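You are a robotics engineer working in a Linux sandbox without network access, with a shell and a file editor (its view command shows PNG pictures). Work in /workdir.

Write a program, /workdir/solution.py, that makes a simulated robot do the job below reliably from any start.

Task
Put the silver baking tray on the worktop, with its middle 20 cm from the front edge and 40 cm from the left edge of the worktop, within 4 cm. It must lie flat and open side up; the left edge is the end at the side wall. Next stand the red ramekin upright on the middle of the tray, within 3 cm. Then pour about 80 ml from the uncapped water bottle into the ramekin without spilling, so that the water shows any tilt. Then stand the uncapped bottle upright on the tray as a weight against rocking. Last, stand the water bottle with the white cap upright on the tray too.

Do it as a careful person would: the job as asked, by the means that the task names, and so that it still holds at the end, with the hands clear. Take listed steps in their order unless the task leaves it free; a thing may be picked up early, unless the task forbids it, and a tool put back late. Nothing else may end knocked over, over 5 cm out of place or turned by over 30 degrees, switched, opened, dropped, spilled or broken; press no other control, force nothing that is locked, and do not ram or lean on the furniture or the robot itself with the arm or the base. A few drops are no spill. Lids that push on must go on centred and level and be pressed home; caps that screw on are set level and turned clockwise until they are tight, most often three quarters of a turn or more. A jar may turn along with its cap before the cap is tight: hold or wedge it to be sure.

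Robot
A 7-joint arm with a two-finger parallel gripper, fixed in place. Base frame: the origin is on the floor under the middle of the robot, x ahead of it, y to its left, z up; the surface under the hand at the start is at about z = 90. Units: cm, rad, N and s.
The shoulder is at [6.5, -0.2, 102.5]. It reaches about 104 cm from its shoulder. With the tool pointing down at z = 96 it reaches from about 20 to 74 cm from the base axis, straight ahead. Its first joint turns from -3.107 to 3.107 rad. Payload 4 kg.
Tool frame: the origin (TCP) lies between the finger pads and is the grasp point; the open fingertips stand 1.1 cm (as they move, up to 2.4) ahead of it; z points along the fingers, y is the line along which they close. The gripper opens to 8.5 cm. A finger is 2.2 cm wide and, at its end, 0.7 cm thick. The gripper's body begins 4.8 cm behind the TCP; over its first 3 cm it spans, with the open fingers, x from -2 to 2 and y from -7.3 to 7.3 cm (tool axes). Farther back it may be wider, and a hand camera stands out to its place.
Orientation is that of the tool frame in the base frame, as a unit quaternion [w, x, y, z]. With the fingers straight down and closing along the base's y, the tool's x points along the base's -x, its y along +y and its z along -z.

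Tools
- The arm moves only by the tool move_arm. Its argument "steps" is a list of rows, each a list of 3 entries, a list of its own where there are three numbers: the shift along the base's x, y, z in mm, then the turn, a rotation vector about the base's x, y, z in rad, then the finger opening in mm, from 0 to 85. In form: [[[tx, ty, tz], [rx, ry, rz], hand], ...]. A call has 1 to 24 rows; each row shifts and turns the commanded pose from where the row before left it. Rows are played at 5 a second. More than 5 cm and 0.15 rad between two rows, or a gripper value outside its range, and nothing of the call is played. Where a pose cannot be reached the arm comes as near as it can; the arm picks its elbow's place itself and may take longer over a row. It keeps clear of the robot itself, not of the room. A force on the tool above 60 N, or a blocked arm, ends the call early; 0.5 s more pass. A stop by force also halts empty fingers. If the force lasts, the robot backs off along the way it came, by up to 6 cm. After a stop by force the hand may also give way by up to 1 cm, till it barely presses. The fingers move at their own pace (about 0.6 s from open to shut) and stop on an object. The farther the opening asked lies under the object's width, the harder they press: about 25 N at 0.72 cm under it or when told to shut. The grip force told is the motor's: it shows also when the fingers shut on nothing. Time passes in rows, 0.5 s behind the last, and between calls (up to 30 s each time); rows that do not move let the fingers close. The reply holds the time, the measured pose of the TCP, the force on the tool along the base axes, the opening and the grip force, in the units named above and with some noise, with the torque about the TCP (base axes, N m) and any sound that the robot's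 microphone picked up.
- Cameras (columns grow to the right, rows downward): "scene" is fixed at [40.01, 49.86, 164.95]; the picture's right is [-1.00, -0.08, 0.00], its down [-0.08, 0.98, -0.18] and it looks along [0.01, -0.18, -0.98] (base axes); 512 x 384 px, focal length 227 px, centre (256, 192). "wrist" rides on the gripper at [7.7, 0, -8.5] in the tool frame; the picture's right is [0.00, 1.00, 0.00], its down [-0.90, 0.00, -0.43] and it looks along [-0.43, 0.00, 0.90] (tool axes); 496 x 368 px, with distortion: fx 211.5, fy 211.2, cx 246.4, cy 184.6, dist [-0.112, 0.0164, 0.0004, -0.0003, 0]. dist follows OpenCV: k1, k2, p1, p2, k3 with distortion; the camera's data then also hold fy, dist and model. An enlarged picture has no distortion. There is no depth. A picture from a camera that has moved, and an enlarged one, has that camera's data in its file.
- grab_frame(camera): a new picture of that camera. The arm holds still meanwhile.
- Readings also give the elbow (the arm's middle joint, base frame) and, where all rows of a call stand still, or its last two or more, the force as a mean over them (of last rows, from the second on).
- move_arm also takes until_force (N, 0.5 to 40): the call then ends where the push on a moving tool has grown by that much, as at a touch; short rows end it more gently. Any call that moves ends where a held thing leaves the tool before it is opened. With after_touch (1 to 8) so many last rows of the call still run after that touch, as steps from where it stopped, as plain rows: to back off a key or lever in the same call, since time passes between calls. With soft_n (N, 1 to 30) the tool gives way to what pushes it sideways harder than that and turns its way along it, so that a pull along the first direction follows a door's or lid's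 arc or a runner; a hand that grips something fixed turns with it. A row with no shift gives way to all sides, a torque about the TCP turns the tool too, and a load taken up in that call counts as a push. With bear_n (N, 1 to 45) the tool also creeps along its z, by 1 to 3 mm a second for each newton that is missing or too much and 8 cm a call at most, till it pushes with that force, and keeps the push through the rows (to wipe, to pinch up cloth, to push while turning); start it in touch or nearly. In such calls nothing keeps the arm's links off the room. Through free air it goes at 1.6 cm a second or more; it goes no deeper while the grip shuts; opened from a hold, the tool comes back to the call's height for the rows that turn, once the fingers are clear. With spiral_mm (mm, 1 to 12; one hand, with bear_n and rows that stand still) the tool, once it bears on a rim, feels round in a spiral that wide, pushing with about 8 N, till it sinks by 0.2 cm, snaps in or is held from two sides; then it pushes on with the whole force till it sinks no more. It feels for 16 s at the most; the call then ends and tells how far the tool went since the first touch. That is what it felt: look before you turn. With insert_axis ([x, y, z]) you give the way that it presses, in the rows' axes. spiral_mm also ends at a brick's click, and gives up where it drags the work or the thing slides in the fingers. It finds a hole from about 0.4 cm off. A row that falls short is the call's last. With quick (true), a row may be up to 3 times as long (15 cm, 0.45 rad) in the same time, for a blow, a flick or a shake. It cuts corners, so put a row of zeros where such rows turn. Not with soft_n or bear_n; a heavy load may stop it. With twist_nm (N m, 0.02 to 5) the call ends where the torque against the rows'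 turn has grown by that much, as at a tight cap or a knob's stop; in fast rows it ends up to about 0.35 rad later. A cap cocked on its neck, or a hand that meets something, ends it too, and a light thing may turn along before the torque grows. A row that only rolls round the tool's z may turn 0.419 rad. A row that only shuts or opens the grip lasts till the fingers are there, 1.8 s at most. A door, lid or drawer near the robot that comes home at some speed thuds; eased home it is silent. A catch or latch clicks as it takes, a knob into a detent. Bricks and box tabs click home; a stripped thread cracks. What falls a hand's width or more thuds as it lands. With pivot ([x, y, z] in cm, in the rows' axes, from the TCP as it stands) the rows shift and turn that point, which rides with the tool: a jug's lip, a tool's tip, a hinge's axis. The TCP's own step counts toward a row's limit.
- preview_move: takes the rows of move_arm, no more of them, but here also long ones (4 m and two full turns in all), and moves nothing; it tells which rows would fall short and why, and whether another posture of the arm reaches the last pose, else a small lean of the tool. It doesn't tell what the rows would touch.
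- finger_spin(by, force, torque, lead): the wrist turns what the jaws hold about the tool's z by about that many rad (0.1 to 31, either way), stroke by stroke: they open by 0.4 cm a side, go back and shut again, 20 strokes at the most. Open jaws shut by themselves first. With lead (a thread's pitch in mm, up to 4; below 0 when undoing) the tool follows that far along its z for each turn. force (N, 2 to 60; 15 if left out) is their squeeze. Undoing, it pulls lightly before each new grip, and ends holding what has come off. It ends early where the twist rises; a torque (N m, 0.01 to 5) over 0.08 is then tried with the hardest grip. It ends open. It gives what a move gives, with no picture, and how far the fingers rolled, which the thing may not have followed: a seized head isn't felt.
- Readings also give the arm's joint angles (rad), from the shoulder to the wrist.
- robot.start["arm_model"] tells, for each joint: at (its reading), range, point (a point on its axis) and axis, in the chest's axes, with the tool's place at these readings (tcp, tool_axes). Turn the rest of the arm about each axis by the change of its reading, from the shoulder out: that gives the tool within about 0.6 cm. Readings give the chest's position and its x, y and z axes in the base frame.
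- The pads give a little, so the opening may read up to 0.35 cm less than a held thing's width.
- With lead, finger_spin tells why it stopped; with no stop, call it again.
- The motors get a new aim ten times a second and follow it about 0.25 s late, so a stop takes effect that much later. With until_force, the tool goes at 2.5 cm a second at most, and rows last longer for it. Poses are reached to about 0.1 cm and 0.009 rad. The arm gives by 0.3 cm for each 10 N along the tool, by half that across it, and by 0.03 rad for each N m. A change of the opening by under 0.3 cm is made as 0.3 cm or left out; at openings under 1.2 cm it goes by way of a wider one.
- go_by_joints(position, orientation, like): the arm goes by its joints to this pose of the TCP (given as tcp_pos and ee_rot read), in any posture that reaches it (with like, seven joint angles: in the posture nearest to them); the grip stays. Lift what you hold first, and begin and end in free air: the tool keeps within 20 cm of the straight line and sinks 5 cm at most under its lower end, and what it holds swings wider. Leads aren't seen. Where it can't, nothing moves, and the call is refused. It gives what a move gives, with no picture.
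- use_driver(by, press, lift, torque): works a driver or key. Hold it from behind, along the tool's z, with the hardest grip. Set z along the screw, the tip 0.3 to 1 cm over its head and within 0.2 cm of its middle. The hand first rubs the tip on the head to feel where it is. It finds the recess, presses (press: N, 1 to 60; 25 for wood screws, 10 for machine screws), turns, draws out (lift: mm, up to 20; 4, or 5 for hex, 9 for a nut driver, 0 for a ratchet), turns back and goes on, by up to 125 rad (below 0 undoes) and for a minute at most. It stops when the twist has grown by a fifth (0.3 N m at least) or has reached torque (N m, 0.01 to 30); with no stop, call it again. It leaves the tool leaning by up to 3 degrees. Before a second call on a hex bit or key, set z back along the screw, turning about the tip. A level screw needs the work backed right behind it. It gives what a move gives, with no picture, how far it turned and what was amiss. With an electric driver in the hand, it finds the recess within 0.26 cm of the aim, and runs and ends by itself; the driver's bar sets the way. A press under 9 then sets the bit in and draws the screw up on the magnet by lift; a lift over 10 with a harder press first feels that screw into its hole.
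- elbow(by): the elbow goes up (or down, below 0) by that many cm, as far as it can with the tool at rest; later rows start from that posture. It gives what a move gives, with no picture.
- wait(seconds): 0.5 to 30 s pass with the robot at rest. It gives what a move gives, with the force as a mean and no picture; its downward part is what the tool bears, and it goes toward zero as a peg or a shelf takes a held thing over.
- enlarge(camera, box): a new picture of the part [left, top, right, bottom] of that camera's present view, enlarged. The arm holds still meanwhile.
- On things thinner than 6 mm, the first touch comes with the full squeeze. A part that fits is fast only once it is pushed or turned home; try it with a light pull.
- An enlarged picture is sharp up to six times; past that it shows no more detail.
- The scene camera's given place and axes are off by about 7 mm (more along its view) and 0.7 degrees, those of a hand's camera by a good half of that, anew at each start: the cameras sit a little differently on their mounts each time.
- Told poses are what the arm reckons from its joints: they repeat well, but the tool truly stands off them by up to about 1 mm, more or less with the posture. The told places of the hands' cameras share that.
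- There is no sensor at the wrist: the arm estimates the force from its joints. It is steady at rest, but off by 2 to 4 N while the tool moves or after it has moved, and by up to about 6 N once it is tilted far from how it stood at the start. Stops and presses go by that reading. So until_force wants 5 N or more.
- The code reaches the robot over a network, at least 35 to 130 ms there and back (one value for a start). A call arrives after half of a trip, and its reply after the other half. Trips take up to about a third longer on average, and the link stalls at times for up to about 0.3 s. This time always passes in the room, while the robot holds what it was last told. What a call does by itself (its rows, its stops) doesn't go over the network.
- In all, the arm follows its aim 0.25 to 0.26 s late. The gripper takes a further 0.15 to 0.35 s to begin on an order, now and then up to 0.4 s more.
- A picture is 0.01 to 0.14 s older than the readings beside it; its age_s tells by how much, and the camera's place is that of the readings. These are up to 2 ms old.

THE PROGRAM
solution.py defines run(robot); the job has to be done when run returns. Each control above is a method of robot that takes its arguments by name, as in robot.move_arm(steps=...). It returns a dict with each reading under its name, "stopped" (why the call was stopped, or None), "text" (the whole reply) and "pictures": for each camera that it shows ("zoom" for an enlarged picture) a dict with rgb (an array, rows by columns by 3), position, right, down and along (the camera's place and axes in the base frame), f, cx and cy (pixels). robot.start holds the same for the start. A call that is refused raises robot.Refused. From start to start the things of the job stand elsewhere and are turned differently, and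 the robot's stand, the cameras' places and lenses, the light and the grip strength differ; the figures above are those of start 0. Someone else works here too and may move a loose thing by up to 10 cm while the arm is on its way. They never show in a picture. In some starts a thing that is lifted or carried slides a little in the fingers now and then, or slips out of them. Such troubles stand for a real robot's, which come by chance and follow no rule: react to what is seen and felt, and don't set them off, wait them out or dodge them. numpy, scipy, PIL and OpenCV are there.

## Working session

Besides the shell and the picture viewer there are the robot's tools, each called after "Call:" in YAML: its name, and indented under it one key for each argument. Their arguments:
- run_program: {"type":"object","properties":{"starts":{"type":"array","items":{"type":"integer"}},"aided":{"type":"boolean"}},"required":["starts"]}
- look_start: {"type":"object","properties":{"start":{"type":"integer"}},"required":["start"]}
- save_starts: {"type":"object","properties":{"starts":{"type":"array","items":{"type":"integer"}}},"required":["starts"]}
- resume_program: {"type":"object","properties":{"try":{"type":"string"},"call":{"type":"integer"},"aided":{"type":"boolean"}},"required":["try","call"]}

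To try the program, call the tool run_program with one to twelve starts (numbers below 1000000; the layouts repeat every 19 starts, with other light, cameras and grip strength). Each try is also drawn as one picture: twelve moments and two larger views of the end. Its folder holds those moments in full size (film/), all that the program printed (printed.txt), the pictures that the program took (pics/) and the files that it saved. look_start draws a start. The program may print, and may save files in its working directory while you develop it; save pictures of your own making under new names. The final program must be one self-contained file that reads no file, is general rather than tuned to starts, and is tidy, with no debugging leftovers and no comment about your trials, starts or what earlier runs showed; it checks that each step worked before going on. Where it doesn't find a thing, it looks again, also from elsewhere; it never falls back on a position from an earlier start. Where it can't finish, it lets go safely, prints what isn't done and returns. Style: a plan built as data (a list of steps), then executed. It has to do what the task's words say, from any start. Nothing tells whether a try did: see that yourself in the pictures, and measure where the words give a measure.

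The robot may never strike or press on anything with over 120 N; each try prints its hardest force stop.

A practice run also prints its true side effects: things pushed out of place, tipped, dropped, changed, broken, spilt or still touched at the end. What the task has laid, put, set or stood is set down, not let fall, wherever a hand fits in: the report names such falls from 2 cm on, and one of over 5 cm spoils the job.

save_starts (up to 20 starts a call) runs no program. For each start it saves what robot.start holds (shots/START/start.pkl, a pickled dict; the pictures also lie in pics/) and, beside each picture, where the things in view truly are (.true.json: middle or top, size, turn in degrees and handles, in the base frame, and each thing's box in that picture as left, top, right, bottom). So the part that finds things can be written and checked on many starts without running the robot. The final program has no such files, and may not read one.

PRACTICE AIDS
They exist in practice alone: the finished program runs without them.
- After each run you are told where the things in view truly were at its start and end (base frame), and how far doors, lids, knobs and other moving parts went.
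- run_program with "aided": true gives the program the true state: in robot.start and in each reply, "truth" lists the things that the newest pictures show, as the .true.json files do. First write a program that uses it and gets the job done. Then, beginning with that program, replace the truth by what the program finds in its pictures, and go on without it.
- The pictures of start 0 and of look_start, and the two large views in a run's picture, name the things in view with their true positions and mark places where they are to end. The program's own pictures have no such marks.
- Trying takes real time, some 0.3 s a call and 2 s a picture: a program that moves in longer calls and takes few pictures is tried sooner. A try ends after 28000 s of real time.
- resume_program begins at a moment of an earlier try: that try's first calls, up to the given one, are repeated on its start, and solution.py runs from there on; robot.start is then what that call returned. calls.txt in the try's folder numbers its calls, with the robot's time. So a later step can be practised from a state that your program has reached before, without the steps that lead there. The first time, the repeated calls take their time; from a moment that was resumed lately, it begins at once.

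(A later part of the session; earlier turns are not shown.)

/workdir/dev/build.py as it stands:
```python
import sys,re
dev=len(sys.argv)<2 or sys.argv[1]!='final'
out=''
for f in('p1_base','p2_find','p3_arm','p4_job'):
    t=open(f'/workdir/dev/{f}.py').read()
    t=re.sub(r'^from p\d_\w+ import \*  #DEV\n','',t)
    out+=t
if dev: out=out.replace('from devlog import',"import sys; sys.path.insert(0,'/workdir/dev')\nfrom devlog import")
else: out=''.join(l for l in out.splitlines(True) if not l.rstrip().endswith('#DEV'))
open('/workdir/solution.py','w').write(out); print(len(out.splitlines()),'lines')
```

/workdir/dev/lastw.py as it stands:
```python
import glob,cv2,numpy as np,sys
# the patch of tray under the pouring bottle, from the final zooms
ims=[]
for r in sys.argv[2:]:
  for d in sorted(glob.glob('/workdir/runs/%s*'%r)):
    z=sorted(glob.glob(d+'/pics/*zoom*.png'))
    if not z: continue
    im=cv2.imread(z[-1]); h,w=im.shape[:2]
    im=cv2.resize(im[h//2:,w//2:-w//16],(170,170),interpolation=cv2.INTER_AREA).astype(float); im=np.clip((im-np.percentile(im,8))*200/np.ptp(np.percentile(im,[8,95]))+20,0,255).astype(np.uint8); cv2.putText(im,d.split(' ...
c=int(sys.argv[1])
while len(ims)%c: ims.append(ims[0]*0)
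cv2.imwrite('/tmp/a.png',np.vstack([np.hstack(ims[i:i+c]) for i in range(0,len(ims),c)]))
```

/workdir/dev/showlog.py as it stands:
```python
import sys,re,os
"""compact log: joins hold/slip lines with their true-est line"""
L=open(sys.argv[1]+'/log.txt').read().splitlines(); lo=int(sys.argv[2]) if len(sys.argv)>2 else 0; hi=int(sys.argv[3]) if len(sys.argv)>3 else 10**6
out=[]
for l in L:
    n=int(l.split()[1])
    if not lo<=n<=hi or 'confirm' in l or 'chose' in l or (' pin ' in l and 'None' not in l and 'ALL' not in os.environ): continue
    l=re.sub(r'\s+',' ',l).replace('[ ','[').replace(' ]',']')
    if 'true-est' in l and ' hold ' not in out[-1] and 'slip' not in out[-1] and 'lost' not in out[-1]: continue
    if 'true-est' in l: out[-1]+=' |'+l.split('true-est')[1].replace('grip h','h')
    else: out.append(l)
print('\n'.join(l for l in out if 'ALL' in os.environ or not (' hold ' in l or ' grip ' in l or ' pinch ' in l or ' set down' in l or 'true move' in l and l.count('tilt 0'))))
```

Call:
run_program:
  starts: [247,248,249,250,251,252,253,254,255,256,257,258]

```text
start 247: the program ran to its end; ended at 268 s after 177 calls; force stops 0; side effects: none; picture: runs/048_start247/film.png
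truly, at the start (base frame, cm): baking tray middle [46.6, 53.8, 90.9], turned -45.0 degrees; worktop end top [28.3, 60.8, 90.0], turned -45.0 degrees; ramekin middle [39.4, 33.2, 92.3], turned -135.0 degrees; baking sheet top [46.6, 53.8, 90.4], turned -45.0 degrees; water bottle middle [49.5, 9.5, 99.6], turned 172.0 degrees; water bottle middle [64.8, 12.0, 99.6], turned 117.0 degrees; bottle cap middle [64.8, 12.0, 108.9], turned 117.0 degrees; bottle cap middle [62.2, 1.4, 90.7], turned -45.0 degrees
truly, at the end (base frame, cm): baking tray middle [24.2, 56.5, 90.9], turned -45.0 degrees; worktop end top [28.3, 60.8, 90.0], turned -45.0 degrees; ramekin middle [24.1, 56.2, 92.7], turned -134.0 degrees; baking sheet top [24.2, 56.5, 90.4], turned -45.0 degrees; water bottle middle [36.7, 52.1, 100.0], turned -150.0 degrees; water bottle middle [28.5, 43.5, 100.0], turned 165.0 degrees; bottle cap middle [28.5, 43.5, 109.3], turned 165.0 degrees; dial middle [-4.3, 70.7, 94.8], turned to 0.0 degrees (shut 0.0, open 355.0)
truly, parts that move: dial turns from 0 (shut) to 355 (open) degrees: 0 at the start, 0 to 0 on the way, 0 at the end; top tool unit drawer slides from 0 (shut) to 475 (open) mm: 0 at the start, 0 to 0 on the way, 0 at the end; microwave timer dial turns from 0 (shut) to 300 (open) degrees: 0 at the start, 0 to 0 on the way, 0 at the end
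poured: tilt 80.7 gives 84, waterline 76, bottle 81
The ramekin holds about 81 ml

start 248: the program ran to its end; ended at 276 s after 171 calls; force stops 0; side effects: none; picture: runs/048_start248/film.png
truly, at the start (base frame, cm): baking tray middle [49.7, 46.2, 90.9], turned 135.0 degrees; worktop end top [28.3, 53.7, 90.0], turned -45.0 degrees; ramekin middle [36.3, 18.1, 92.3], turned -132.0 degrees; baking sheet top [49.7, 46.2, 90.4], turned 135.0 degrees; water bottle middle [47.6, 12.2, 99.6], turned 137.0 degrees; water bottle middle [60.4, 7.4, 99.6], turned 64.0 degrees; dial middle [-4.2, 63.6, 94.8], turned to 0.0 degrees (shut 0.0, open 355.0); kitchen timer middle [-4.2, 63.6, 91.7], turned -30.0 degrees
truly, at the end (base frame, cm): baking tray middle [24.0, 49.6, 90.9], turned 135.0 degrees; ramekin middle [24.0, 49.3, 92.7], turned -132.0 degrees; baking sheet top [24.0, 49.6, 90.4], turned 135.0 degrees; water bottle middle [36.4, 45.3, 100.0], turned 165.0 degrees; water bottle middle [28.1, 36.6, 100.0], turned 117.0 degrees; bottle cap middle [28.1, 36.6, 109.3], turned 117.0 degrees; dial middle [-4.2, 63.6, 94.8], turned to 0.0 degrees (shut 0.0, open 355.0)
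truly, parts that move: dial turns from 0 (shut) to 355 (open) degrees: 0 at the start, 0 to 0 on the way, 0 at the end; right tin cupboard door turns from 0 (shut) to 85 (open) degrees: 0 at the start, 0 to 0 on the way, 0 at the end; top tool unit drawer slides from 0 (shut) to 475 (open) mm: 0 at the start, 0 to 0 on the way, 0 at the end; microwave timer dial turns from 0 (shut) to 300 (open) degrees: 0 at the start, 0 to 0 on the way, 0 at the end; second tool unit drawer slides from 0 (shut) to 475 (open) mm: 0 at the start, 0 to 0 on the way, 0 at the end
poured: tilt 80.4 gives 80, waterline 77, bottle 79
The ramekin holds about 79 ml

start 249: the program ran to its end; ended at 270 s after 173 calls; force stops 0; side effects: none; picture: runs/048_start249/film.png
truly, at the start (base frame, cm): baking tray middle [43.1, 43.2, 90.9], turned -45.0 degrees; worktop end top [24.7, 50.2, 90.0], turned -45.0 degrees; ramekin middle [39.3, 16.7, 92.3], turned 148.0 degrees; baking sheet top [43.1, 43.2, 90.4], turned -45.0 degrees; water bottle middle [43.2, 4.3, 99.6], turned -115.0 degrees; water bottle middle [56.2, 5.7, 99.6], turned 23.0 degrees; dial middle [-7.8, 60.1, 94.8], turned to 0.0 degrees (shut 0.0, open 355.0)
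truly, at the end (base frame, cm): baking tray middle [20.2, 46.1, 90.9], turned -45.0 degrees; worktop end top [24.7, 50.2, 90.0], turned -45.0 degrees; ramekin middle [20.0, 45.8, 92.7], turned 147.0 degrees; baking sheet top [20.2, 46.1, 90.4], turned -45.0 degrees; water bottle middle [32.6, 42.0, 100.0], turned -75.0 degrees; water bottle middle [24.4, 33.1, 100.0], turned 77.0 degrees; bottle cap middle [24.4, 33.1, 109.3], turned 77.0 degrees; dial middle [-7.8, 60.1, 94.8], turned to 0.0 degrees (shut 0.0, open 355.0); kitchen timer middle [-7.8, 60.1, 91.7], turned -30.0 degrees
truly, parts that move: dial turns from 0 (shut) to 355 (open) degrees: 0 at the start, 0 to 0 on the way, 0 at the end; spray bottle trigger turns from 0 (shut) to 20 (open) degrees: -0 at the start, -0 to -0 on the way, -0 at the end; top tool unit drawer slides from 0 (shut) to 475 (open) mm: 0 at the start, 0 to 0 on the way, 0 at the end; microwave timer dial turns from 0 (shut) to 300 (open) degrees: 0 at the start, 0 to 0 on the way, 0 at the end; microwave power dial turns from 0 (shut) to 180 (open) degrees: 180 at the start, 180 to 180 on the way, 180 at the end
! slip 0.79 [-0.38  0.17  1.38]
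poured: tilt 80.6 gives 85, waterline 75, bottle 81
The ramekin holds about 81 ml

start 250: the program ran to its end; ended at 312 s after 187 calls; force stops 0; side effects: none; picture: runs/048_start250/film.png
truly, at the start (base frame, cm): baking tray middle [47.9, 48.2, 90.9], turned 134.0 degrees; worktop end top [28.3, 53.8, 90.0], turned -45.0 degrees; ramekin middle [36.3, 18.7, 92.3], turned 39.0 degrees; baking sheet top [47.9, 48.2, 90.4], turned 134.0 degrees; water bottle middle [46.7, 14.2, 99.6], turned -45.0 degrees; water bottle middle [53.7, 18.7, 99.6], turned -42.0 degrees; bottle cap middle [53.7, 18.7, 108.9], turned -42.0 degrees; bottle cap middle [62.2, -5.6, 90.7], turned -45.0 degrees
truly, at the end (base frame, cm): baking tray middle [24.4, 49.2, 90.9], turned 134.0 degrees; worktop end top [28.3, 53.8, 90.0], turned -45.0 degrees; ramekin middle [24.4, 48.9, 92.7], turned 37.0 degrees; baking sheet top [24.4, 49.2, 90.4], turned 134.0 degrees; water bottle middle [36.8, 44.9, 100.0], turned -24.0 degrees; water bottle middle [28.4, 36.2, 100.0], turned -5.0 degrees; bottle cap middle [28.4, 36.2, 109.3], turned -5.0 degrees; dial middle [-4.3, 63.6, 94.8], turned to 0.0 degrees (shut 0.0, open 355.0)
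truly, parts that move: dial turns from 0 (shut) to 355 (open) degrees: 0 at the start, 0 to 0 on the way, 0 at the end; microwave timer dial turns from 0 (shut) to 300 (open) degrees: 0 at the start, 0 to 0 on the way, 0 at the end
poured: tilt 81.0 gives 90, waterline 81, bottle 83
The ramekin holds about 83 ml

start 251: the program ran to its end; ended at 259 s after 170 calls; force stops 0; side effects: none; picture: runs/048_start251/film.png
truly, at the start (base frame, cm): baking tray middle [50.2, 50.2, 90.9], turned -45.0 degrees; worktop end top [31.8, 57.3, 90.0], turned -45.0 degrees; ramekin middle [41.7, 25.9, 92.3], turned -79.0 degrees; baking sheet top [50.2, 50.2, 90.4], turned -45.0 degrees; water bottle middle [51.2, 15.3, 99.6], turned 170.0 degrees; water bottle middle [63.9, 18.3, 99.6], turned 14.0 degrees; dial middle [-0.7, 67.2, 94.8], turned to 0.0 degrees (shut 0.0, open 355.0); kitchen timer middle [-0.7, 67.2, 91.7], turned -30.0 degrees
truly, at the end (base frame, cm): baking tray middle [27.9, 52.8, 90.9], turned -45.0 degrees; worktop end top [31.8, 57.3, 90.0], turned -45.0 degrees; ramekin middle [28.2, 52.4, 92.7], turned -78.0 degrees; baking sheet top [27.9, 52.8, 90.4], turned -45.0 degrees; water bottle middle [40.3, 48.5, 100.0], turned -162.0 degrees; water bottle middle [32.2, 39.8, 100.0], turned 50.0 degrees; bottle cap middle [32.2, 39.8, 109.3], turned 50.0 degrees; dial middle [-0.7, 67.2, 94.8], turned to 0.0 degrees (shut 0.0, open 355.0)
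truly, parts that move: dial turns from 0 (shut) to 355 (open) degrees: 0 at the start, 0 to 0 on the way, 0 at the end; spray bottle trigger turns from 0 (shut) to 20 (open) degrees: -0 at the start, -0 to -0 on the way, -0 at the end; top tool unit drawer slides from 0 (shut) to 475 (open) mm: 0 at the start, 0 to 0 on the way, 0 at the end; microwave timer dial turns from 0 (shut) to 300 (open) degrees: 0 at the start, 0 to 0 on the way, 0 at the end
poured: tilt 81.0 gives 90, waterline 81, bottle 81
The ramekin holds about 81 ml

start 252: the program ran to its end; ended at 264 s after 178 calls; force stops 0; side effects: none; picture: runs/048_start252/film.png
truly, at the start (base frame, cm): baking tray middle [46.6, 53.8, 90.9], turned -45.0 degrees; worktop end top [28.3, 60.8, 90.0], turned -45.0 degrees; ramekin middle [35.1, 26.8, 92.3], turned 4.0 degrees; baking sheet top [46.6, 53.8, 90.4], turned -45.0 degrees; water bottle middle [48.6, 13.2, 99.6], turned -125.0 degrees; water bottle middle [69.5, 14.0, 99.6], turned -53.0 degrees
truly, at the end (base frame, cm): baking tray middle [24.0, 56.6, 90.9], turned -45.0 degrees; worktop end top [28.3, 60.8, 90.0], turned -45.0 degrees; ramekin middle [23.8, 56.2, 92.7], turned 4.0 degrees; baking sheet top [24.0, 56.6, 90.4], turned -45.0 degrees; water bottle middle [36.3, 52.4, 100.0], turned -87.0 degrees; water bottle middle [28.6, 43.5, 100.0], turned -7.0 degrees; bottle cap middle [28.6, 43.5, 109.3], turned -7.0 degrees; dial middle [-4.3, 70.7, 94.8], turned to 0.0 degrees (shut 0.0, open 355.0)
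truly, parts that move: dial turns from 0 (shut) to 355 (open) degrees: 0 at the start, 0 to 0 on the way, 0 at the end; top tool unit drawer slides from 0 (shut) to 475 (open) mm: 0 at the start, 0 to 0 on the way, 0 at the end; microwave timer dial turns from 0 (shut) to 300 (open) degrees: 0 at the start, 0 to 0 on the way, 0 at the end
poured: tilt 81.4 gives 96, waterline 74, bottle 77
The ramekin holds about 77 ml

start 253: the program ran to its end; ended at 268 s after 172 calls; force stops 0; side effects: none; picture: runs/048_start253/film.png
truly, at the start (base frame, cm): baking tray middle [46.7, 46.7, 90.9], turned -45.0 degrees; worktop end top [28.3, 53.8, 90.0], turned -45.0 degrees; ramekin middle [38.1, 25.4, 92.3], turned 130.0 degrees; baking sheet top [46.7, 46.7, 90.4], turned -45.0 degrees; water bottle middle [45.1, 7.9, 99.6], turned 110.0 degrees; water bottle middle [61.3, 4.1, 99.6], turned 144.0 degrees; bottle cap middle [61.3, 4.1, 108.9], turned 144.0 degrees; bottle cap middle [62.2, -5.6, 90.7], turned -45.0 degrees
truly, at the end (base frame, cm): baking tray middle [24.2, 49.3, 90.9], turned -45.0 degrees; worktop end top [28.3, 53.8, 90.0], turned -45.0 degrees; ramekin middle [24.3, 49.1, 92.7], turned 130.0 degrees; baking sheet top [24.2, 49.3, 90.4], turned -45.0 degrees; water bottle middle [36.4, 45.3, 100.0], turned 145.0 degrees; water bottle middle [28.4, 36.3, 100.0], turned -161.0 degrees; bottle cap middle [28.4, 36.3, 109.3], turned -161.0 degrees; dial middle [-4.3, 63.6, 94.8], turned to 0.0 degrees (shut 0.0, open 355.0)
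truly, parts that move: dial turns from 0 (shut) to 355 (open) degrees: 0 at the start, 0 to 0 on the way, 0 at the end; top tool unit drawer slides from 0 (shut) to 475 (open) mm: 0 at the start, 0 to 0 on the way, 0 at the end; microwave timer dial turns from 0 (shut) to 300 (open) degrees: 0 at the start, 0 to 0 on the way, 0 at the end; second tool unit drawer slides from 0 (shut) to 475 (open) mm: 0 at the start, 0 to 0 on the way, 0 at the end
poured: tilt 81.2 gives 92, waterline 88, bottle 87
The ramekin holds about 88 ml

start 254: the program ran to its end; ended at 278 s after 173 calls; force stops 0; side effects: none; picture: runs/048_start254/film.png
truly, at the start (base frame, cm): baking tray middle [50.2, 50.2, 90.9], turned -45.0 degrees; worktop end top [31.8, 57.3, 90.0], turned -45.0 degrees; ramekin middle [41.1, 19.5, 92.3], turned 119.0 degrees; baking sheet top [50.2, 50.2, 90.4], turned -45.0 degrees; water bottle middle [50.2, 8.2, 99.6], turned -9.0 degrees; water bottle middle [67.1, 11.1, 99.6], turned -3.0 degrees; bottle cap middle [67.1, 11.1, 108.9], turned -3.0 degrees; bottle cap middle [65.8, -2.1, 90.7], turned -45.0 degrees
truly, at the end (base frame, cm): baking tray middle [27.2, 53.0, 90.9], turned -44.0 degrees; worktop end top [31.8, 57.3, 90.0], turned -45.0 degrees; ramekin middle [26.9, 53.0, 92.7], turned 122.0 degrees; baking sheet top [27.2, 53.0, 90.4], turned -44.0 degrees; water bottle middle [39.3, 48.9, 100.0], turned 28.0 degrees; water bottle middle [31.4, 40.1, 100.0], turned 40.0 degrees; bottle cap middle [31.4, 40.1, 109.3], turned 40.0 degrees; dial middle [-0.7, 67.2, 94.8], turned to 0.0 degrees (shut 0.0, open 355.0); kitchen timer middle [-0.7, 67.2, 91.7], turned -30.0 degrees
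truly, parts that move: dial turns from 0 (shut) to 355 (open) degrees: 0 at the start, 0 to 0 on the way, 0 at the end; top tool unit drawer slides from 0 (shut) to 475 (open) mm: 0 at the start, 0 to 0 on the way, 0 at the end; microwave timer dial turns from 0 (shut) to 300 (open) degrees: 0 at the start, 0 to 0 on the way, 0 at the end
poured: tilt 80.6 gives 83, waterline 75, bottle 80
The ramekin holds about 80 ml

start 255: the program ran to its end; ended at 271 s after 174 calls; force stops 0; side effects: none; picture: runs/048_start255/film.png
truly, at the start (base frame, cm): baking tray middle [46.7, 39.6, 90.9], turned -45.0 degrees; worktop end top [28.3, 46.7, 90.0], turned -45.0 degrees; ramekin middle [34.1, 10.1, 92.3], turned -19.0 degrees; baking sheet top [46.7, 39.6, 90.4], turned -45.0 degrees; water bottle middle [48.2, 2.8, 99.6], turned 119.0 degrees; water bottle middle [67.4, 0.4, 99.6], turned 97.0 degrees; bottle cap middle [67.4, 0.4, 108.9], turned 97.0 degrees; bottle cap middle [62.2, -12.7, 90.7], turned -45.0 degrees
truly, at the end (base frame, cm): baking tray middle [24.0, 42.5, 90.9], turned -45.0 degrees; worktop end top [28.3, 46.7, 90.0], turned -45.0 degrees; ramekin middle [23.8, 42.2, 92.7], turned -20.0 degrees; baking sheet top [24.0, 42.5, 90.4], turned -45.0 degrees; water bottle middle [36.4, 38.3, 100.0], turned 158.0 degrees; water bottle middle [28.2, 29.6, 100.0], turned 149.0 degrees; bottle cap middle [28.2, 29.6, 109.3], turned 149.0 degrees; dial middle [-4.3, 56.6, 94.8], turned to 0.0 degrees (shut 0.0, open 355.0); kitchen timer middle [-4.3, 56.6, 91.7], turned -30.0 degrees
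truly, parts that move: dial turns from 0 (shut) to 355 (open) degrees: 0 at the start, 0 to 0 on the way, 0 at the end; right tin cupboard door turns from 0 (shut) to 85 (open) degrees: 0 at the start, 0 to 0 on the way, 0 at the end; spray bottle trigger turns from 0 (shut) to 20 (open) degrees: -0 at the start, -0 to -0 on the way, -0 at the end; top tool unit drawer slides from 0 (shut) to 475 (open) mm: 0 at the start, 0 to 0 on the way, 0 at the end; microwave timer dial turns from 0 (shut) to 300 (open) degrees: 0 at the start, 0 to 0 on the way, 0 at the end
poured: tilt 80.6 gives 83, waterline 85, bottle 85
The ramekin holds about 85 ml

start 256: the program ran to its end; ended at 282 s after 182 calls; force stops 0; side effects: none; picture: runs/048_start256/film.png
truly, at the start (base frame, cm): baking tray middle [46.7, 46.7, 90.9], turned -45.0 degrees; worktop end top [28.3, 53.7, 90.0], turned -45.0 degrees; ramekin middle [34.3, 22.1, 92.3], turned -103.0 degrees; baking sheet top [46.7, 46.7, 90.4], turned -45.0 degrees; water bottle middle [48.9, 7.1, 99.6], turned -180.0 degrees; water bottle middle [67.6, 3.3, 99.6], turned 178.0 degrees
truly, at the end (base frame, cm): baking tray middle [24.2, 49.4, 90.9], turned -45.0 degrees; ramekin middle [24.3, 49.0, 92.7], turned -105.0 degrees; baking sheet top [24.2, 49.4, 90.4], turned -45.0 degrees; water bottle middle [36.8, 45.0, 100.0], turned -138.0 degrees; water bottle middle [28.6, 36.3, 100.0], turned -126.0 degrees; bottle cap middle [28.6, 36.3, 109.3], turned -126.0 degrees; dial middle [-4.2, 63.6, 94.8], turned to 0.0 degrees (shut 0.0, open 355.0)
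truly, parts that move: dial turns from 0 (shut) to 355 (open) degrees: 0 at the start, 0 to 0 on the way, 0 at the end; right tin cupboard door turns from 0 (shut) to 85 (open) degrees: 0 at the start, 0 to 0 on the way, 0 at the end; top tool unit drawer slides from 0 (shut) to 475 (open) mm: 0 at the start, 0 to 0 on the way, 0 at the end; microwave timer dial turns from 0 (shut) to 300 (open) degrees: 0 at the start, 0 to 0 on the way, 0 at the end; second tool unit drawer slides from 0 (shut) to 475 (open) mm: 0 at the start, 0 to 0 on the way, 0 at the end
poured: tilt 81.0 gives 89, waterline 68, bottle 78
The ramekin holds about 78 ml

start 257: the program ran to its end; ended at 270 s after 173 calls; force stops 0; side effects: none; picture: runs/048_start257/film.png
truly, at the start (base frame, cm): baking tray middle [54.4, 43.6, 90.9], turned -44.0 degrees; worktop end top [31.8, 50.2, 90.0], turned -45.0 degrees; ramekin middle [41.9, 17.4, 92.3], turned -131.0 degrees; baking sheet top [54.4, 43.6, 90.4], turned -44.0 degrees; water bottle middle [53.0, 10.0, 99.6], turned 41.0 degrees; water bottle middle [62.9, 4.2, 99.6], turned -154.0 degrees
truly, at the end (base frame, cm): baking tray middle [27.4, 46.0, 90.9], turned -45.0 degrees; worktop end top [31.8, 50.2, 90.0], turned -45.0 degrees; ramekin middle [27.4, 45.7, 92.7], turned -132.0 degrees; baking sheet top [27.4, 46.0, 90.4], turned -45.0 degrees; water bottle middle [39.8, 41.8, 100.0], turned 74.0 degrees; water bottle middle [31.7, 33.0, 100.0], turned -104.0 degrees; bottle cap middle [31.7, 33.0, 109.3], turned -104.0 degrees; dial middle [-0.7, 60.1, 94.8], turned to 0.0 degrees (shut 0.0, open 355.0)
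truly, parts that move: dial turns from 0 (shut) to 355 (open) degrees: 0 at the start, 0 to 0 on the way, 0 at the end; top tool unit drawer slides from 0 (shut) to 475 (open) mm: 0 at the start, 0 to 0 on the way, 0 at the end
! slip 0.71 [-0.2  -0.09  3.13]
! slip 0.73 [-0.59 -0.    3.9 ]
poured: tilt 80.7 gives 84, waterline 83, bottle 81
The ramekin holds about 83 ml

start 258: the program ran to its end; ended at 273 s after 169 calls; force stops 0; side effects: none; picture: runs/048_start258/film.png
truly, at the start (base frame, cm): baking tray middle [50.2, 43.1, 90.9], turned -45.0 degrees; worktop end top [31.8, 50.2, 90.0], turned -45.0 degrees; ramekin middle [38.0, 19.9, 92.3], turned 145.0 degrees; baking sheet top [50.2, 43.1, 90.4], turned -45.0 degrees; water bottle middle [46.0, 9.5, 99.6], turned 20.0 degrees; water bottle middle [59.9, 4.5, 99.6], turned 62.0 degrees; dial middle [-0.7, 60.1, 94.8], turned to 0.0 degrees (shut 0.0, open 355.0); kitchen timer middle [-0.7, 60.1, 91.7], turned -30.0 degrees
truly, at the end (base frame, cm): baking tray middle [27.4, 46.1, 90.9], turned -44.0 degrees; worktop end top [31.8, 50.2, 90.0], turned -45.0 degrees; ramekin middle [27.2, 45.9, 92.7], turned 145.0 degrees; baking sheet top [27.4, 46.1, 90.4], turned -44.0 degrees; water bottle middle [39.8, 41.9, 100.0], turned 48.0 degrees; water bottle middle [31.8, 33.1, 100.0], turned 111.0 degrees; bottle cap middle [31.8, 33.1, 109.3], turned 111.0 degrees; dial middle [-0.7, 60.1, 94.8], turned to 0.0 degrees (shut 0.0, open 355.0); kitchen timer middle [-0.7, 60.1, 91.7], turned -30.0 degrees
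truly, parts that move: dial turns from 0 (shut) to 355 (open) degrees: 0 at the start, 0 to 0 on the way, 0 at the end; top tool unit drawer slides from 0 (shut) to 475 (open) mm: 0 at the start, 0 to 0 on the way, 0 at the end; microwave timer dial turns from 0 (shut) to 300 (open) degrees: 0 at the start, 0 to 0 on the way, 0 at the end; second tool unit drawer slides from 0 (shut) to 475 (open) mm: 0 at the start, 0 to 0 on the way, 0 at the end
poured: tilt 80.9 gives 87, waterline 79, bottle 84
The ramekin holds about 84 ml
```

```bash
cd /workdir; python3 dev/lastw.py 6 048; python3 dev/showlog.py runs/048_start250 | cut -c1-130 | head -12; cat runs/048*/log.txt | grep -E "survey misses|trouble|stopped|wider" | cut -c1-150
```

```text
 22 7 worktop [-17.96 63.48 90.] 44.93229953254289 (179, np.float64(0.06515391855340447), array([-0.2 , 0.37, 0.39, 0.26, 0.33, -0
 35 11 survey 2 tray [47.89 47.55] -46.5 [36.19 18.49] [46.52 13.96] [53.62 18.49] [0.73 0.67] 0.38
 35 11 put the tray in its place
 77 27 survey 2 tray [25.72 47.58] -45.2 [36.21 18.52] [46.53 13.94] [53.64 18.46] [0.72 0.63] 0.38
 77 27 put the tray in its place
 115 42 survey 2 tray [24.31 48.71] -45.7 [36.18 18.5] [46.5 13.97] [53.6 18.49] [0.71 0.65] 0.37
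 115 42 stand the ramekin on the middle of the tray
 157 63 survey 2 tray [24.34 48.66] -45.8 [24.5 48.47] [46.44 13.97] [53.63 18.43] [0.73 0.65] 0.36
 157 63 pour 80 ml into the ramekin
 192 95 level 14.60 400 ml 370/5
 195 97 ramekin [-0.06 0. 0.] 0.88
 199 102 aim 9 tilt 74.6 model 9 water None [0.8 0.78 0.06]
```

View /tmp/a.png

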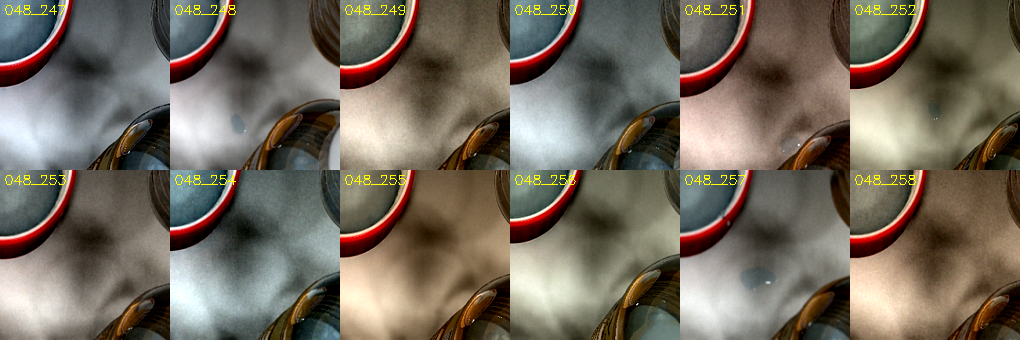

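```bash
cd /workdir && python3 dev/build.py final && awk 'length>120{print FILENAME": "FNR": "length}' solution.py; grep -n -i -E "dbg|LOG\(|#DEV|devlog|SPY|HELD\(|truth|open\(|pickle|sys\." solution.py; python3 - <<'EOF'
import ast,re,builtins
src=open('/workdir/solution.py').read(); tree=ast.parse(src)
defs=[]
for n in ast.walk(tree):
    if isinstance(n,(ast.FunctionDef,ast.ClassDef)): defs.append(n.name)
for n in tree.body:
    if isinstance(n,ast.Assign):
        for t in n.targets:
            defs+= [x.id for x in ast.walk(t) if isinstance(x,ast.Name)]
    if isinstance(n,(ast.Import,ast.ImportFrom)): defs+=[a.asname or a.name for a in n.names]
for d in sorted(set(defs)):
    if len(re.findall(r'\b%s\b'%re.escape(d),src))<2: print('unused',d)
# unused locals / args
for f in ast.walk(tree):
    if isinstance(f,ast.FunctionDef):
        st={x.id for x in ast.walk(f) if isinstance(x,ast.Name) and isinstance(x.ctx,ast.Store)}|{a.arg for a in f.args.args}
        ld={x.id for x in ast.walk(f) if isinstance(x,ast.Name) and isinstance(x.ctx,ast.Load)}
        for u in st-ld-{'_','self'}: print('unused local',f.name,u)
attrs=set(re.findall(r'self\.(\w+)',src))
for a in attrs:
    if len(re.findall(r'\b%s\b'%a,src))<2: print('attr once',a)
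print(len(re.findall(r'\n\n\n\n',src)),'triple blanks')
EOF
grep -n -E "#" solution.py | grep -v "# ----" | cut -c1-150; sed -n 1,20p solution.py
```

```text
1528 lines
168:        logs = np.log(picture["rgb"].astype(np.float32) + 4)
0 triple blanks
14:CLOSING = np.array([0.0, 1.0, 0.0])     # in the tool frame
16:# The job
20:# The things
27:                           (17.0, 1.81), (17.7, 1.32), (18.1, 1.25), (19.3, 1.25)])     # (height, radius)
29:# The robot
31:REACH = 88.0                        # from the base axis, with the hand level
34:OPEN, HALF_OPEN = 85.0, 40.0        # mm
36:# How things are handled
37:SAFE_HEIGHT = WORKTOP + 27.0        # the empty hand crosses above the bottles
38:LIFT = 4.0                          # enough to clear the tray's rim
40:BOTTLE_GRIP_FORCE = 18.0            # N; a full squeeze would crush the thin plastic
141:# What the open hand hides from the wrist camera: the right half, as x/z and y/z of its rays.
501:    STEPS = np.array([0.05, 0.05, 0.05, 1.0, 0.5])      # a just visible change of each entry of a slip
534:        label_edge_on = (heights < 13) & (distance - radii < 0.1 * (rise - heights))    # it then shows as an outline
764:HEAD = 0.45     # a steady stream runs while the water stands this high over the lip
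765:RUN_ON = 8.0    # ml that still run out while the bottle tilts back
784:    gauged: float                   # in the bottle before any was poured; None if its level did not show
786:    waterline_error: float = 0.0    # by how much the ramekin's waterline has read too high
787:    tilt_error: float = 0.0         # how many degrees more than reckoned the bottle has needed
817:        self.feet = {}          # of the ramekin and the bottles, by name
918:    gripped: tuple          # foot and axis as the fingers shut
919:    seen: tuple             # the same as the picture showed them then; None for the ramekin
920:    way: list               # (foot, azimuth) of the places it was carried through
922:    fit: float = 1.0        # how well that slip fitted the last picture
950:# Lookouts: to the robot's right, behind the front edge, above the worktop, turned to the left, pitch
971:        self.way_out = []           # poses by which the empty hand backs away from a thing
1177:        if not scene.rests_on_rim(scene.feet[RAMEKIN]):     # one that lay askew has shifted in the pinch
1187:        short = np.clip(6.5 + lens[0], 0.0, 0.8)    # from 6.5 cm on, the camera has a fair view of the label
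1230:            self.arm.grip(opening + 5)      # the fingers make no small steps
1294:                arm.follow(arm.pose.moved(UP * 2.0), speed=5)   # a bottle that drags sits askew in the fingers
"""Set up a baking tray with a ramekin of water and two bottles on the worktop.

Lengths are in cm, angles in degrees unless a name says otherwise, places in the base frame.
"""
from dataclasses import dataclass, field
from itertools import combinations

import cv2
import numpy as np
from scipy import ndimage, optimize
from scipy.spatial.transform import Rotation

UP = np.array([0.0, 0.0, 1.0])
CLOSING = np.array([0.0, 1.0, 0.0])     # in the tool frame

# The job
TRAY_FROM_LEFT, TRAY_FROM_FRONT = 40.0, 20.0
WATER_ML = 80.0

# The things
```

Call:
run_program:
  starts: [241,259,260,261,262,263,264,265,4711,31415,271828,999999]

```text
start 241: the program ran to its end; ended at 267 s after 166 calls; force stops 0; side effects: none; picture: runs/049_start241/film.png
truly, at the start (base frame, cm): baking tray middle [36.7, 51.4, 90.9], turned -46.0 degrees; worktop end top [24.7, 57.3, 90.0], turned -45.0 degrees; ramekin middle [33.2, 26.2, 92.3], turned -45.0 degrees; baking sheet top [36.7, 51.4, 90.4], turned -46.0 degrees; water bottle middle [46.5, 20.2, 99.6], turned 101.0 degrees; water bottle middle [60.9, 12.7, 99.6], turned -123.0 degrees; bottle cap middle [60.9, 12.7, 108.9], turned -123.0 degrees; bottle cap middle [58.7, -2.1, 90.7], turned -45.0 degrees
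truly, at the end (base frame, cm): baking tray middle [20.7, 52.7, 90.9], turned -45.0 degrees; worktop end top [24.7, 57.3, 90.0], turned -45.0 degrees; ramekin middle [20.7, 51.9, 92.7], turned -45.0 degrees; baking sheet top [20.7, 52.7, 90.4], turned -45.0 degrees; water bottle middle [33.0, 48.4, 100.0], turned 126.0 degrees; water bottle middle [25.1, 39.7, 100.0], turned -70.0 degrees; bottle cap middle [58.7, -2.1, 90.7], turned -45.0 degrees
truly, parts that move: dial turns from 0 (shut) to 355 (open) degrees: 0 at the start, 0 to 0 on the way, 0 at the end; top tool unit drawer slides from 0 (shut) to 475 (open) mm: 0 at the start, 0 to 0 on the way, 0 at the end
The ramekin holds about 77 ml

start 259: the program ran to its end; ended at 300 s after 182 calls; force stops 0; side effects: none; picture: runs/049_start259/film.png
truly, at the start (base frame, cm): baking tray middle [49.8, 48.9, 90.9], turned 136.0 degrees; worktop end top [28.3, 53.8, 90.0], turned -45.0 degrees; ramekin middle [40.4, 22.1, 92.3], turned -133.0 degrees; baking sheet top [49.8, 48.9, 90.4], turned 136.0 degrees; water bottle middle [46.9, 11.4, 99.6], turned -117.0 degrees; water bottle middle [58.8, 9.3, 99.6], turned -175.0 degrees; bottle cap middle [58.8, 9.3, 108.9], turned -175.0 degrees; bottle cap middle [62.2, -5.6, 90.7], turned -45.0 degrees
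truly, at the end (base frame, cm): baking tray middle [24.1, 49.6, 90.9], turned 135.0 degrees; worktop end top [28.3, 53.8, 90.0], turned -45.0 degrees; ramekin middle [24.2, 49.2, 92.7], turned -133.0 degrees; baking sheet top [24.1, 49.6, 90.4], turned 135.0 degrees; water bottle middle [36.5, 45.3, 100.0], turned -87.0 degrees; water bottle middle [28.3, 36.5, 100.0], turned -132.0 degrees; bottle cap middle [62.2, -5.6, 90.7], turned -45.0 degrees
truly, parts that move: dial turns from 0 (shut) to 355 (open) degrees: 0 at the start, 0 to 0 on the way, 0 at the end; top tool unit drawer slides from 0 (shut) to 475 (open) mm: 0 at the start, 0 to 0 on the way, 0 at the end; microwave timer dial turns from 0 (shut) to 300 (open) degrees: 0 at the start, 0 to 0 on the way, 0 at the end; microwave power dial turns from 0 (shut) to 180 (open) degrees: 180 at the start, 180 to 180 on the way, 180 at the end
Could not yet stand the ramekin on the middle of the tray: the ramekin is no longer where it was
The ramekin holds about 84 ml

start 260: the program ran to its end; ended at 265 s after 164 calls; force stops 0; side effects: none; picture: runs/049_start260/film.png
truly, at the start (base frame, cm): baking tray middle [36.7, 51.4, 90.9], turned -46.0 degrees; worktop end top [24.7, 57.3, 90.0], turned -45.0 degrees; ramekin middle [33.2, 26.2, 92.3], turned -45.0 degrees; baking sheet top [36.7, 51.4, 90.4], turned -46.0 degrees; water bottle middle [46.5, 20.2, 99.6], turned 101.0 degrees; water bottle middle [60.9, 12.7, 99.6], turned -123.0 degrees; bottle cap middle [60.9, 12.7, 108.9], turned -123.0 degrees; bottle cap middle [58.7, -2.1, 90.7], turned -45.0 degrees
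truly, at the end (base frame, cm): baking tray middle [21.0, 52.7, 90.9], turned -45.0 degrees; worktop end top [24.7, 57.3, 90.0], turned -45.0 degrees; ramekin middle [21.0, 52.2, 92.7], turned -45.0 degrees; baking sheet top [21.0, 52.7, 90.4], turned -45.0 degrees; water bottle middle [33.4, 48.3, 100.0], turned 126.0 degrees; water bottle middle [25.3, 39.6, 100.0], turned -74.0 degrees; bottle cap middle [58.7, -2.1, 90.7], turned -45.0 degrees
truly, parts that move: dial turns from 0 (shut) to 355 (open) degrees: 0 at the start, 0 to 0 on the way, 0 at the end; microwave timer dial turns from 0 (shut) to 300 (open) degrees: 0 at the start, 0 to 0 on the way, 0 at the end; top tool unit drawer slides from 0 (shut) to 475 (open) mm: 0 at the start, 0 to 0 on the way, 0 at the end
The ramekin holds about 75 ml

start 261: the program ran to its end; ended at 261 s after 166 calls; force stops 0; side effects: none; picture: runs/049_start261/film.png
truly, at the start (base frame, cm): baking tray middle [50.2, 50.2, 90.9], turned -45.0 degrees; worktop end top [31.8, 57.3, 90.0], turned -45.0 degrees; ramekin middle [38.9, 23.8, 92.3], turned 14.0 degrees; baking sheet top [50.2, 50.2, 90.4], turned -45.0 degrees; water bottle middle [46.8, 16.0, 99.6], turned 126.0 degrees; water bottle middle [61.8, 21.1, 99.6], turned -45.0 degrees; dial middle [-0.7, 67.2, 94.8], turned to 0.0 degrees (shut 0.0, open 355.0); kitchen timer middle [-0.7, 67.2, 91.7], turned -30.0 degrees
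truly, at the end (base frame, cm): baking tray middle [27.5, 53.2, 90.9], turned -45.0 degrees; worktop end top [31.8, 57.3, 90.0], turned -45.0 degrees; ramekin middle [27.5, 52.6, 92.7], turned 15.0 degrees; baking sheet top [27.5, 53.2, 90.4], turned -45.0 degrees; water bottle middle [39.9, 48.9, 100.0], turned 151.0 degrees; water bottle middle [31.8, 40.2, 100.0], turned -12.0 degrees; bottle cap middle [65.8, -2.1, 90.7], turned -45.0 degrees
truly, parts that move: dial turns from 0 (shut) to 355 (open) degrees: 0 at the start, 0 to 0 on the way, 0 at the end; top tool unit drawer slides from 0 (shut) to 475 (open) mm: 0 at the start, 0 to 0 on the way, 0 at the end; microwave timer dial turns from 0 (shut) to 300 (open) degrees: 0 at the start, 0 to 0 on the way, 0 at the end; microwave power dial turns from 0 (shut) to 180 (open) degrees: 180 at the start, 180 to 180 on the way, 180 at the end
The ramekin holds about 76 ml

start 262: the program ran to its end; ended at 266 s after 166 calls; force stops 0; side effects: none; picture: runs/049_start262/film.png
truly, at the start (base frame, cm): baking tray middle [44.5, 50.1, 90.9], turned -45.0 degrees; worktop end top [28.3, 53.8, 90.0], turned -45.0 degrees; ramekin middle [34.1, 20.9, 92.3], turned 173.0 degrees; baking sheet top [44.5, 50.1, 90.4], turned -45.0 degrees; water bottle middle [47.4, 7.7, 99.6], turned 60.0 degrees; water bottle middle [62.6, 8.6, 99.6], turned 97.0 degrees; dial middle [-4.3, 63.6, 94.8], turned to 0.0 degrees (shut 0.0, open 355.0); kitchen timer middle [-4.3, 63.6, 91.7], turned -30.0 degrees
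truly, at the end (base frame, cm): baking tray middle [24.2, 49.6, 90.9], turned -45.0 degrees; worktop end top [28.3, 53.8, 90.0], turned -45.0 degrees; ramekin middle [24.2, 49.3, 92.7], turned 172.0 degrees; baking sheet top [24.2, 49.6, 90.4], turned -45.0 degrees; water bottle middle [36.6, 45.6, 100.0], turned 95.0 degrees; water bottle middle [28.5, 36.9, 100.0], turned 148.0 degrees; bottle cap middle [62.2, -5.6, 90.7], turned -45.0 degrees
truly, parts that move: dial turns from 0 (shut) to 355 (open) degrees: 0 at the start, 0 to 0 on the way, 0 at the end; top tool unit drawer slides from 0 (shut) to 475 (open) mm: 0 at the start, 0 to 0 on the way, 0 at the end; microwave timer dial turns from 0 (shut) to 300 (open) degrees: 0 at the start, 0 to 0 on the way, 0 at the end; microwave power dial turns from 0 (shut) to 180 (open) degrees: 180 at the start, 180 to 180 on the way, 180 at the end
The ramekin holds about 77 ml

start 263: the program ran to its end; ended at 272 s after 173 calls; force stops 0; side effects: none; picture: runs/049_start263/film.png
truly, at the start (base frame, cm): baking tray middle [43.1, 43.2, 90.9], turned -45.0 degrees; worktop end top [24.7, 50.2, 90.0], turned -45.0 degrees; ramekin middle [28.7, 14.7, 92.3], turned -132.0 degrees; baking sheet top [43.1, 43.2, 90.4], turned -45.0 degrees; water bottle middle [46.9, 4.8, 99.6], turned 145.0 degrees; water bottle middle [55.6, -0.9, 99.6], turned -146.0 degrees; bottle cap middle [55.6, -0.9, 108.9], turned -146.0 degrees; bottle cap middle [58.7, -9.2, 90.7], turned -45.0 degrees
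truly, at the end (base frame, cm): baking tray middle [20.3, 46.0, 90.9], turned -45.0 degrees; worktop end top [24.7, 50.2, 90.0], turned -45.0 degrees; ramekin middle [20.4, 45.8, 92.7], turned -132.0 degrees; baking sheet top [20.3, 46.0, 90.4], turned -45.0 degrees; water bottle middle [32.7, 41.7, 100.0], turned -169.0 degrees; water bottle middle [24.6, 32.9, 100.0], turned -85.0 degrees; bottle cap middle [58.7, -9.2, 90.7], turned -45.0 degrees
truly, parts that move: dial turns from 0 (shut) to 355 (open) degrees: 0 at the start, 0 to 0 on the way, 0 at the end; top tool unit drawer slides from 0 (shut) to 475 (open) mm: 0 at the start, 0 to 0 on the way, 0 at the end; microwave timer dial turns from 0 (shut) to 300 (open) degrees: 0 at the start, 0 to 0 on the way, 0 at the end; second tool unit drawer slides from 0 (shut) to 475 (open) mm: 0 at the start, 0 to 0 on the way, 0 at the end
The ramekin holds about 85 ml

start 264: the program ran to its end; ended at 269 s after 161 calls; force stops 0; side effects: none; picture: runs/049_start264/film.png
truly, at the start (base frame, cm): baking tray middle [50.2, 43.2, 90.9], turned -45.0 degrees; worktop end top [31.8, 50.2, 90.0], turned -45.0 degrees; ramekin middle [42.0, 18.3, 92.3], turned -150.0 degrees; baking sheet top [50.2, 43.2, 90.4], turned -45.0 degrees; water bottle middle [46.0, 4.8, 99.6], turned -112.0 degrees; water bottle middle [59.1, 14.2, 99.6], turned 10.0 degrees; bottle cap middle [59.1, 14.2, 108.9], turned 10.0 degrees; bottle cap middle [65.8, -9.2, 90.7], turned -45.0 degrees
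truly, at the end (base frame, cm): baking tray middle [27.6, 45.8, 90.9], turned -45.0 degrees; worktop end top [31.8, 50.2, 90.0], turned -45.0 degrees; ramekin middle [27.5, 45.4, 92.7], turned -150.0 degrees; baking sheet top [27.6, 45.8, 90.4], turned -45.0 degrees; water bottle middle [39.8, 41.5, 100.0], turned -80.0 degrees; water bottle middle [31.8, 32.7, 100.0], turned 51.0 degrees; bottle cap middle [65.8, -9.2, 90.7], turned -45.0 degrees
truly, parts that move: dial turns from 0 (shut) to 355 (open) degrees: 0 at the start, 0 to 0 on the way, 0 at the end; spray bottle trigger turns from 0 (shut) to 20 (open) degrees: -0 at the start, -0 to -0 on the way, -0 at the end; top tool unit drawer slides from 0 (shut) to 475 (open) mm: 0 at the start, 0 to 0 on the way, 0 at the end
The ramekin holds about 75 ml

start 265: the program ran to its end; ended at 260 s after 167 calls; force stops 0; side effects: none; picture: runs/049_start265/film.png
truly, at the start (base frame, cm): baking tray middle [46.7, 46.7, 90.9], turned -45.0 degrees; worktop end top [28.3, 53.7, 90.0], turned -45.0 degrees; ramekin middle [34.2, 19.8, 92.3], turned 101.0 degrees; baking sheet top [46.7, 46.7, 90.4], turned -45.0 degrees; water bottle middle [48.6, 17.3, 99.6], turned -23.0 degrees; water bottle middle [64.1, 4.9, 99.6], turned -134.0 degrees
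truly, at the end (base frame, cm): baking tray middle [24.2, 49.4, 90.9], turned -45.0 degrees; worktop end top [28.3, 53.7, 90.0], turned -45.0 degrees; ramekin middle [24.0, 48.9, 92.7], turned 99.0 degrees; baking sheet top [24.2, 49.4, 90.4], turned -45.0 degrees; water bottle middle [36.6, 45.0, 100.0], turned 1.0 degrees; water bottle middle [28.5, 36.3, 100.0], turned -79.0 degrees; bottle cap middle [62.2, -5.7, 90.7], turned -45.0 degrees
truly, parts that move: dial turns from 0 (shut) to 355 (open) degrees: 0 at the start, 0 to 0 on the way, 0 at the end; spray bottle trigger turns from 0 (shut) to 20 (open) degrees: -0 at the start, -0 to -0 on the way, -0 at the end; microwave timer dial turns from 0 (shut) to 300 (open) degrees: 0 at the start, 0 to 0 on the way, 0 at the end; top tool unit drawer slides from 0 (shut) to 475 (open) mm: 0 at the start, 0 to 0 on the way, 0 at the end
The ramekin holds about 83 ml

start 4711: the program ran to its end; ended at 288 s after 186 calls; force stops 0; side effects: none; picture: runs/049_start4711/film.png
truly, at the start (base frame, cm): baking tray middle [46.7, 46.7, 90.9], turned -45.0 degrees; worktop end top [28.3, 53.8, 90.0], turned -45.0 degrees; ramekin middle [34.2, 19.8, 92.3], turned 101.0 degrees; baking sheet top [46.7, 46.7, 90.4], turned -45.0 degrees; water bottle middle [48.6, 17.3, 99.6], turned -23.0 degrees; water bottle middle [64.1, 5.0, 99.6], turned -134.0 degrees
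truly, at the end (base frame, cm): baking tray middle [24.0, 49.5, 90.9], turned -46.0 degrees; worktop end top [28.3, 53.8, 90.0], turned -45.0 degrees; ramekin middle [23.9, 49.3, 92.7], turned 108.0 degrees; baking sheet top [24.0, 49.5, 90.4], turned -46.0 degrees; water bottle middle [36.2, 45.2, 100.0], turned 2.0 degrees; water bottle middle [28.0, 36.4, 100.0], turned -79.0 degrees; bottle cap middle [62.2, -5.6, 90.7], turned -45.0 degrees
truly, parts that move: dial turns from 0 (shut) to 355 (open) degrees: 0 at the start, 0 to 0 on the way, 0 at the end; spray bottle trigger turns from 0 (shut) to 20 (open) degrees: -0 at the start, -0 to -0 on the way, -0 at the end; top tool unit drawer slides from 0 (shut) to 475 (open) mm: 0 at the start, 0 to 0 on the way, 0 at the end
Could not yet stand the ramekin on the middle of the tray: the ramekin is no longer where it was
The ramekin holds about 79 ml

start 31415: the program ran to its end; ended at 282 s after 175 calls; force stops 0; side effects: none; picture: runs/049_start31415/film.png
truly, at the start (base frame, cm): baking tray middle [46.7, 39.6, 90.9], turned -45.0 degrees; worktop end top [28.3, 46.7, 90.0], turned -45.0 degrees; ramekin middle [34.1, 10.1, 92.3], turned -19.0 degrees; baking sheet top [46.7, 39.6, 90.4], turned -45.0 degrees; water bottle middle [48.2, 2.8, 99.6], turned 119.0 degrees; water bottle middle [67.4, 0.4, 99.6], turned 97.0 degrees; bottle cap middle [67.4, 0.4, 108.9], turned 97.0 degrees; bottle cap middle [62.2, -12.7, 90.7], turned -45.0 degrees
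truly, at the end (base frame, cm): baking tray middle [23.7, 42.7, 90.9], turned -45.0 degrees; worktop end top [28.3, 46.7, 90.0], turned -45.0 degrees; ramekin middle [23.8, 42.3, 92.7], turned -20.0 degrees; baking sheet top [23.7, 42.7, 90.4], turned -45.0 degrees; water bottle middle [36.1, 38.4, 100.0], turned 163.0 degrees; water bottle middle [27.9, 29.7, 100.0], turned 152.0 degrees; bottle cap middle [62.2, -12.7, 90.7], turned -45.0 degrees
truly, parts that move: dial turns from 0 (shut) to 355 (open) degrees: 0 at the start, 0 to 0 on the way, 0 at the end; spray bottle trigger turns from 0 (shut) to 20 (open) degrees: -0 at the start, -0 to -0 on the way, -0 at the end; top tool unit drawer slides from 0 (shut) to 475 (open) mm: 0 at the start, 0 to 0 on the way, 0 at the end; microwave timer dial turns from 0 (shut) to 300 (open) degrees: 0 at the start, 0 to 0 on the way, 0 at the end
Could not yet stand the ramekin on the middle of the tray: the ramekin is no longer where it was
The ramekin holds about 77 ml

start 271828: the program ran to its end; ended at 266 s after 169 calls; force stops 0; side effects: none; picture: runs/049_start271828/film.png
truly, at the start (base frame, cm): baking tray middle [50.2, 50.2, 90.9], turned -45.0 degrees; worktop end top [31.8, 57.3, 90.0], turned -45.0 degrees; ramekin middle [38.9, 23.8, 92.3], turned 14.0 degrees; baking sheet top [50.2, 50.2, 90.4], turned -45.0 degrees; water bottle middle [46.8, 16.0, 99.6], turned 126.0 degrees; water bottle middle [61.8, 21.1, 99.6], turned -45.0 degrees; dial middle [-0.7, 67.2, 94.8], turned to 0.0 degrees (shut 0.0, open 355.0); kitchen timer middle [-0.7, 67.2, 91.7], turned -30.0 degrees
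truly, at the end (base frame, cm): baking tray middle [27.8, 52.8, 90.9], turned -45.0 degrees; worktop end top [31.8, 57.3, 90.0], turned -45.0 degrees; ramekin middle [27.9, 52.5, 92.7], turned 16.0 degrees; baking sheet top [27.8, 52.8, 90.4], turned -45.0 degrees; water bottle middle [40.4, 48.6, 100.0], turned 150.0 degrees; water bottle middle [32.2, 39.6, 100.0], turned -13.0 degrees; bottle cap middle [65.8, -2.1, 90.7], turned -45.0 degrees
truly, parts that move: dial turns from 0 (shut) to 355 (open) degrees: 0 at the start, 0 to 0 on the way, 0 at the end; top tool unit drawer slides from 0 (shut) to 475 (open) mm: 0 at the start, 0 to 0 on the way, 0 at the end; microwave timer dial turns from 0 (shut) to 300 (open) degrees: 0 at the start, 0 to 0 on the way, 0 at the end; microwave power dial turns from 0 (shut) to 180 (open) degrees: 180 at the start, 180 to 180 on the way, 180 at the end
The ramekin holds about 83 ml

start 999999: the program ran to its end; ended at 300 s after 183 calls; force stops 0; side effects: none; picture: runs/049_start999999/film.png
truly, at the start (base frame, cm): baking tray middle [54.4, 43.7, 90.9], turned -44.0 degrees; worktop end top [31.8, 50.2, 90.0], turned -45.0 degrees; ramekin middle [41.9, 17.4, 92.3], turned -130.0 degrees; baking sheet top [54.4, 43.7, 90.4], turned -44.0 degrees; water bottle middle [53.0, 10.1, 99.6], turned 41.0 degrees; water bottle middle [62.9, 4.2, 99.6], turned -154.0 degrees; dial middle [-0.7, 60.1, 94.8], turned to 0.0 degrees (shut 0.0, open 355.0); kitchen timer middle [-0.7, 60.1, 91.7], turned -30.0 degrees
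truly, at the end (base frame, cm): baking tray middle [27.8, 45.9, 90.9], turned -45.0 degrees; worktop end top [31.8, 50.2, 90.0], turned -45.0 degrees; ramekin middle [27.7, 45.5, 92.7], turned -128.0 degrees; baking sheet top [27.8, 45.9, 90.4], turned -45.0 degrees; water bottle middle [40.0, 41.4, 100.0], turned 74.0 degrees; water bottle middle [32.0, 32.7, 100.0], turned -100.0 degrees; bottle cap middle [65.8, -9.2, 90.7], turned -45.0 degrees
truly, parts that move: dial turns from 0 (shut) to 355 (open) degrees: 0 at the start, 0 to 0 on the way, 0 at the end; top tool unit drawer slides from 0 (shut) to 475 (open) mm: 0 at the start, 0 to 0 on the way, 0 at the end; microwave timer dial turns from 0 (shut) to 300 (open) degrees: 0 at the start, 0 to 0 on the way, 0 at the end
Could not yet stand the ramekin on the middle of the tray: the ramekin is no longer where it was
The ramekin holds about 88 ml
```

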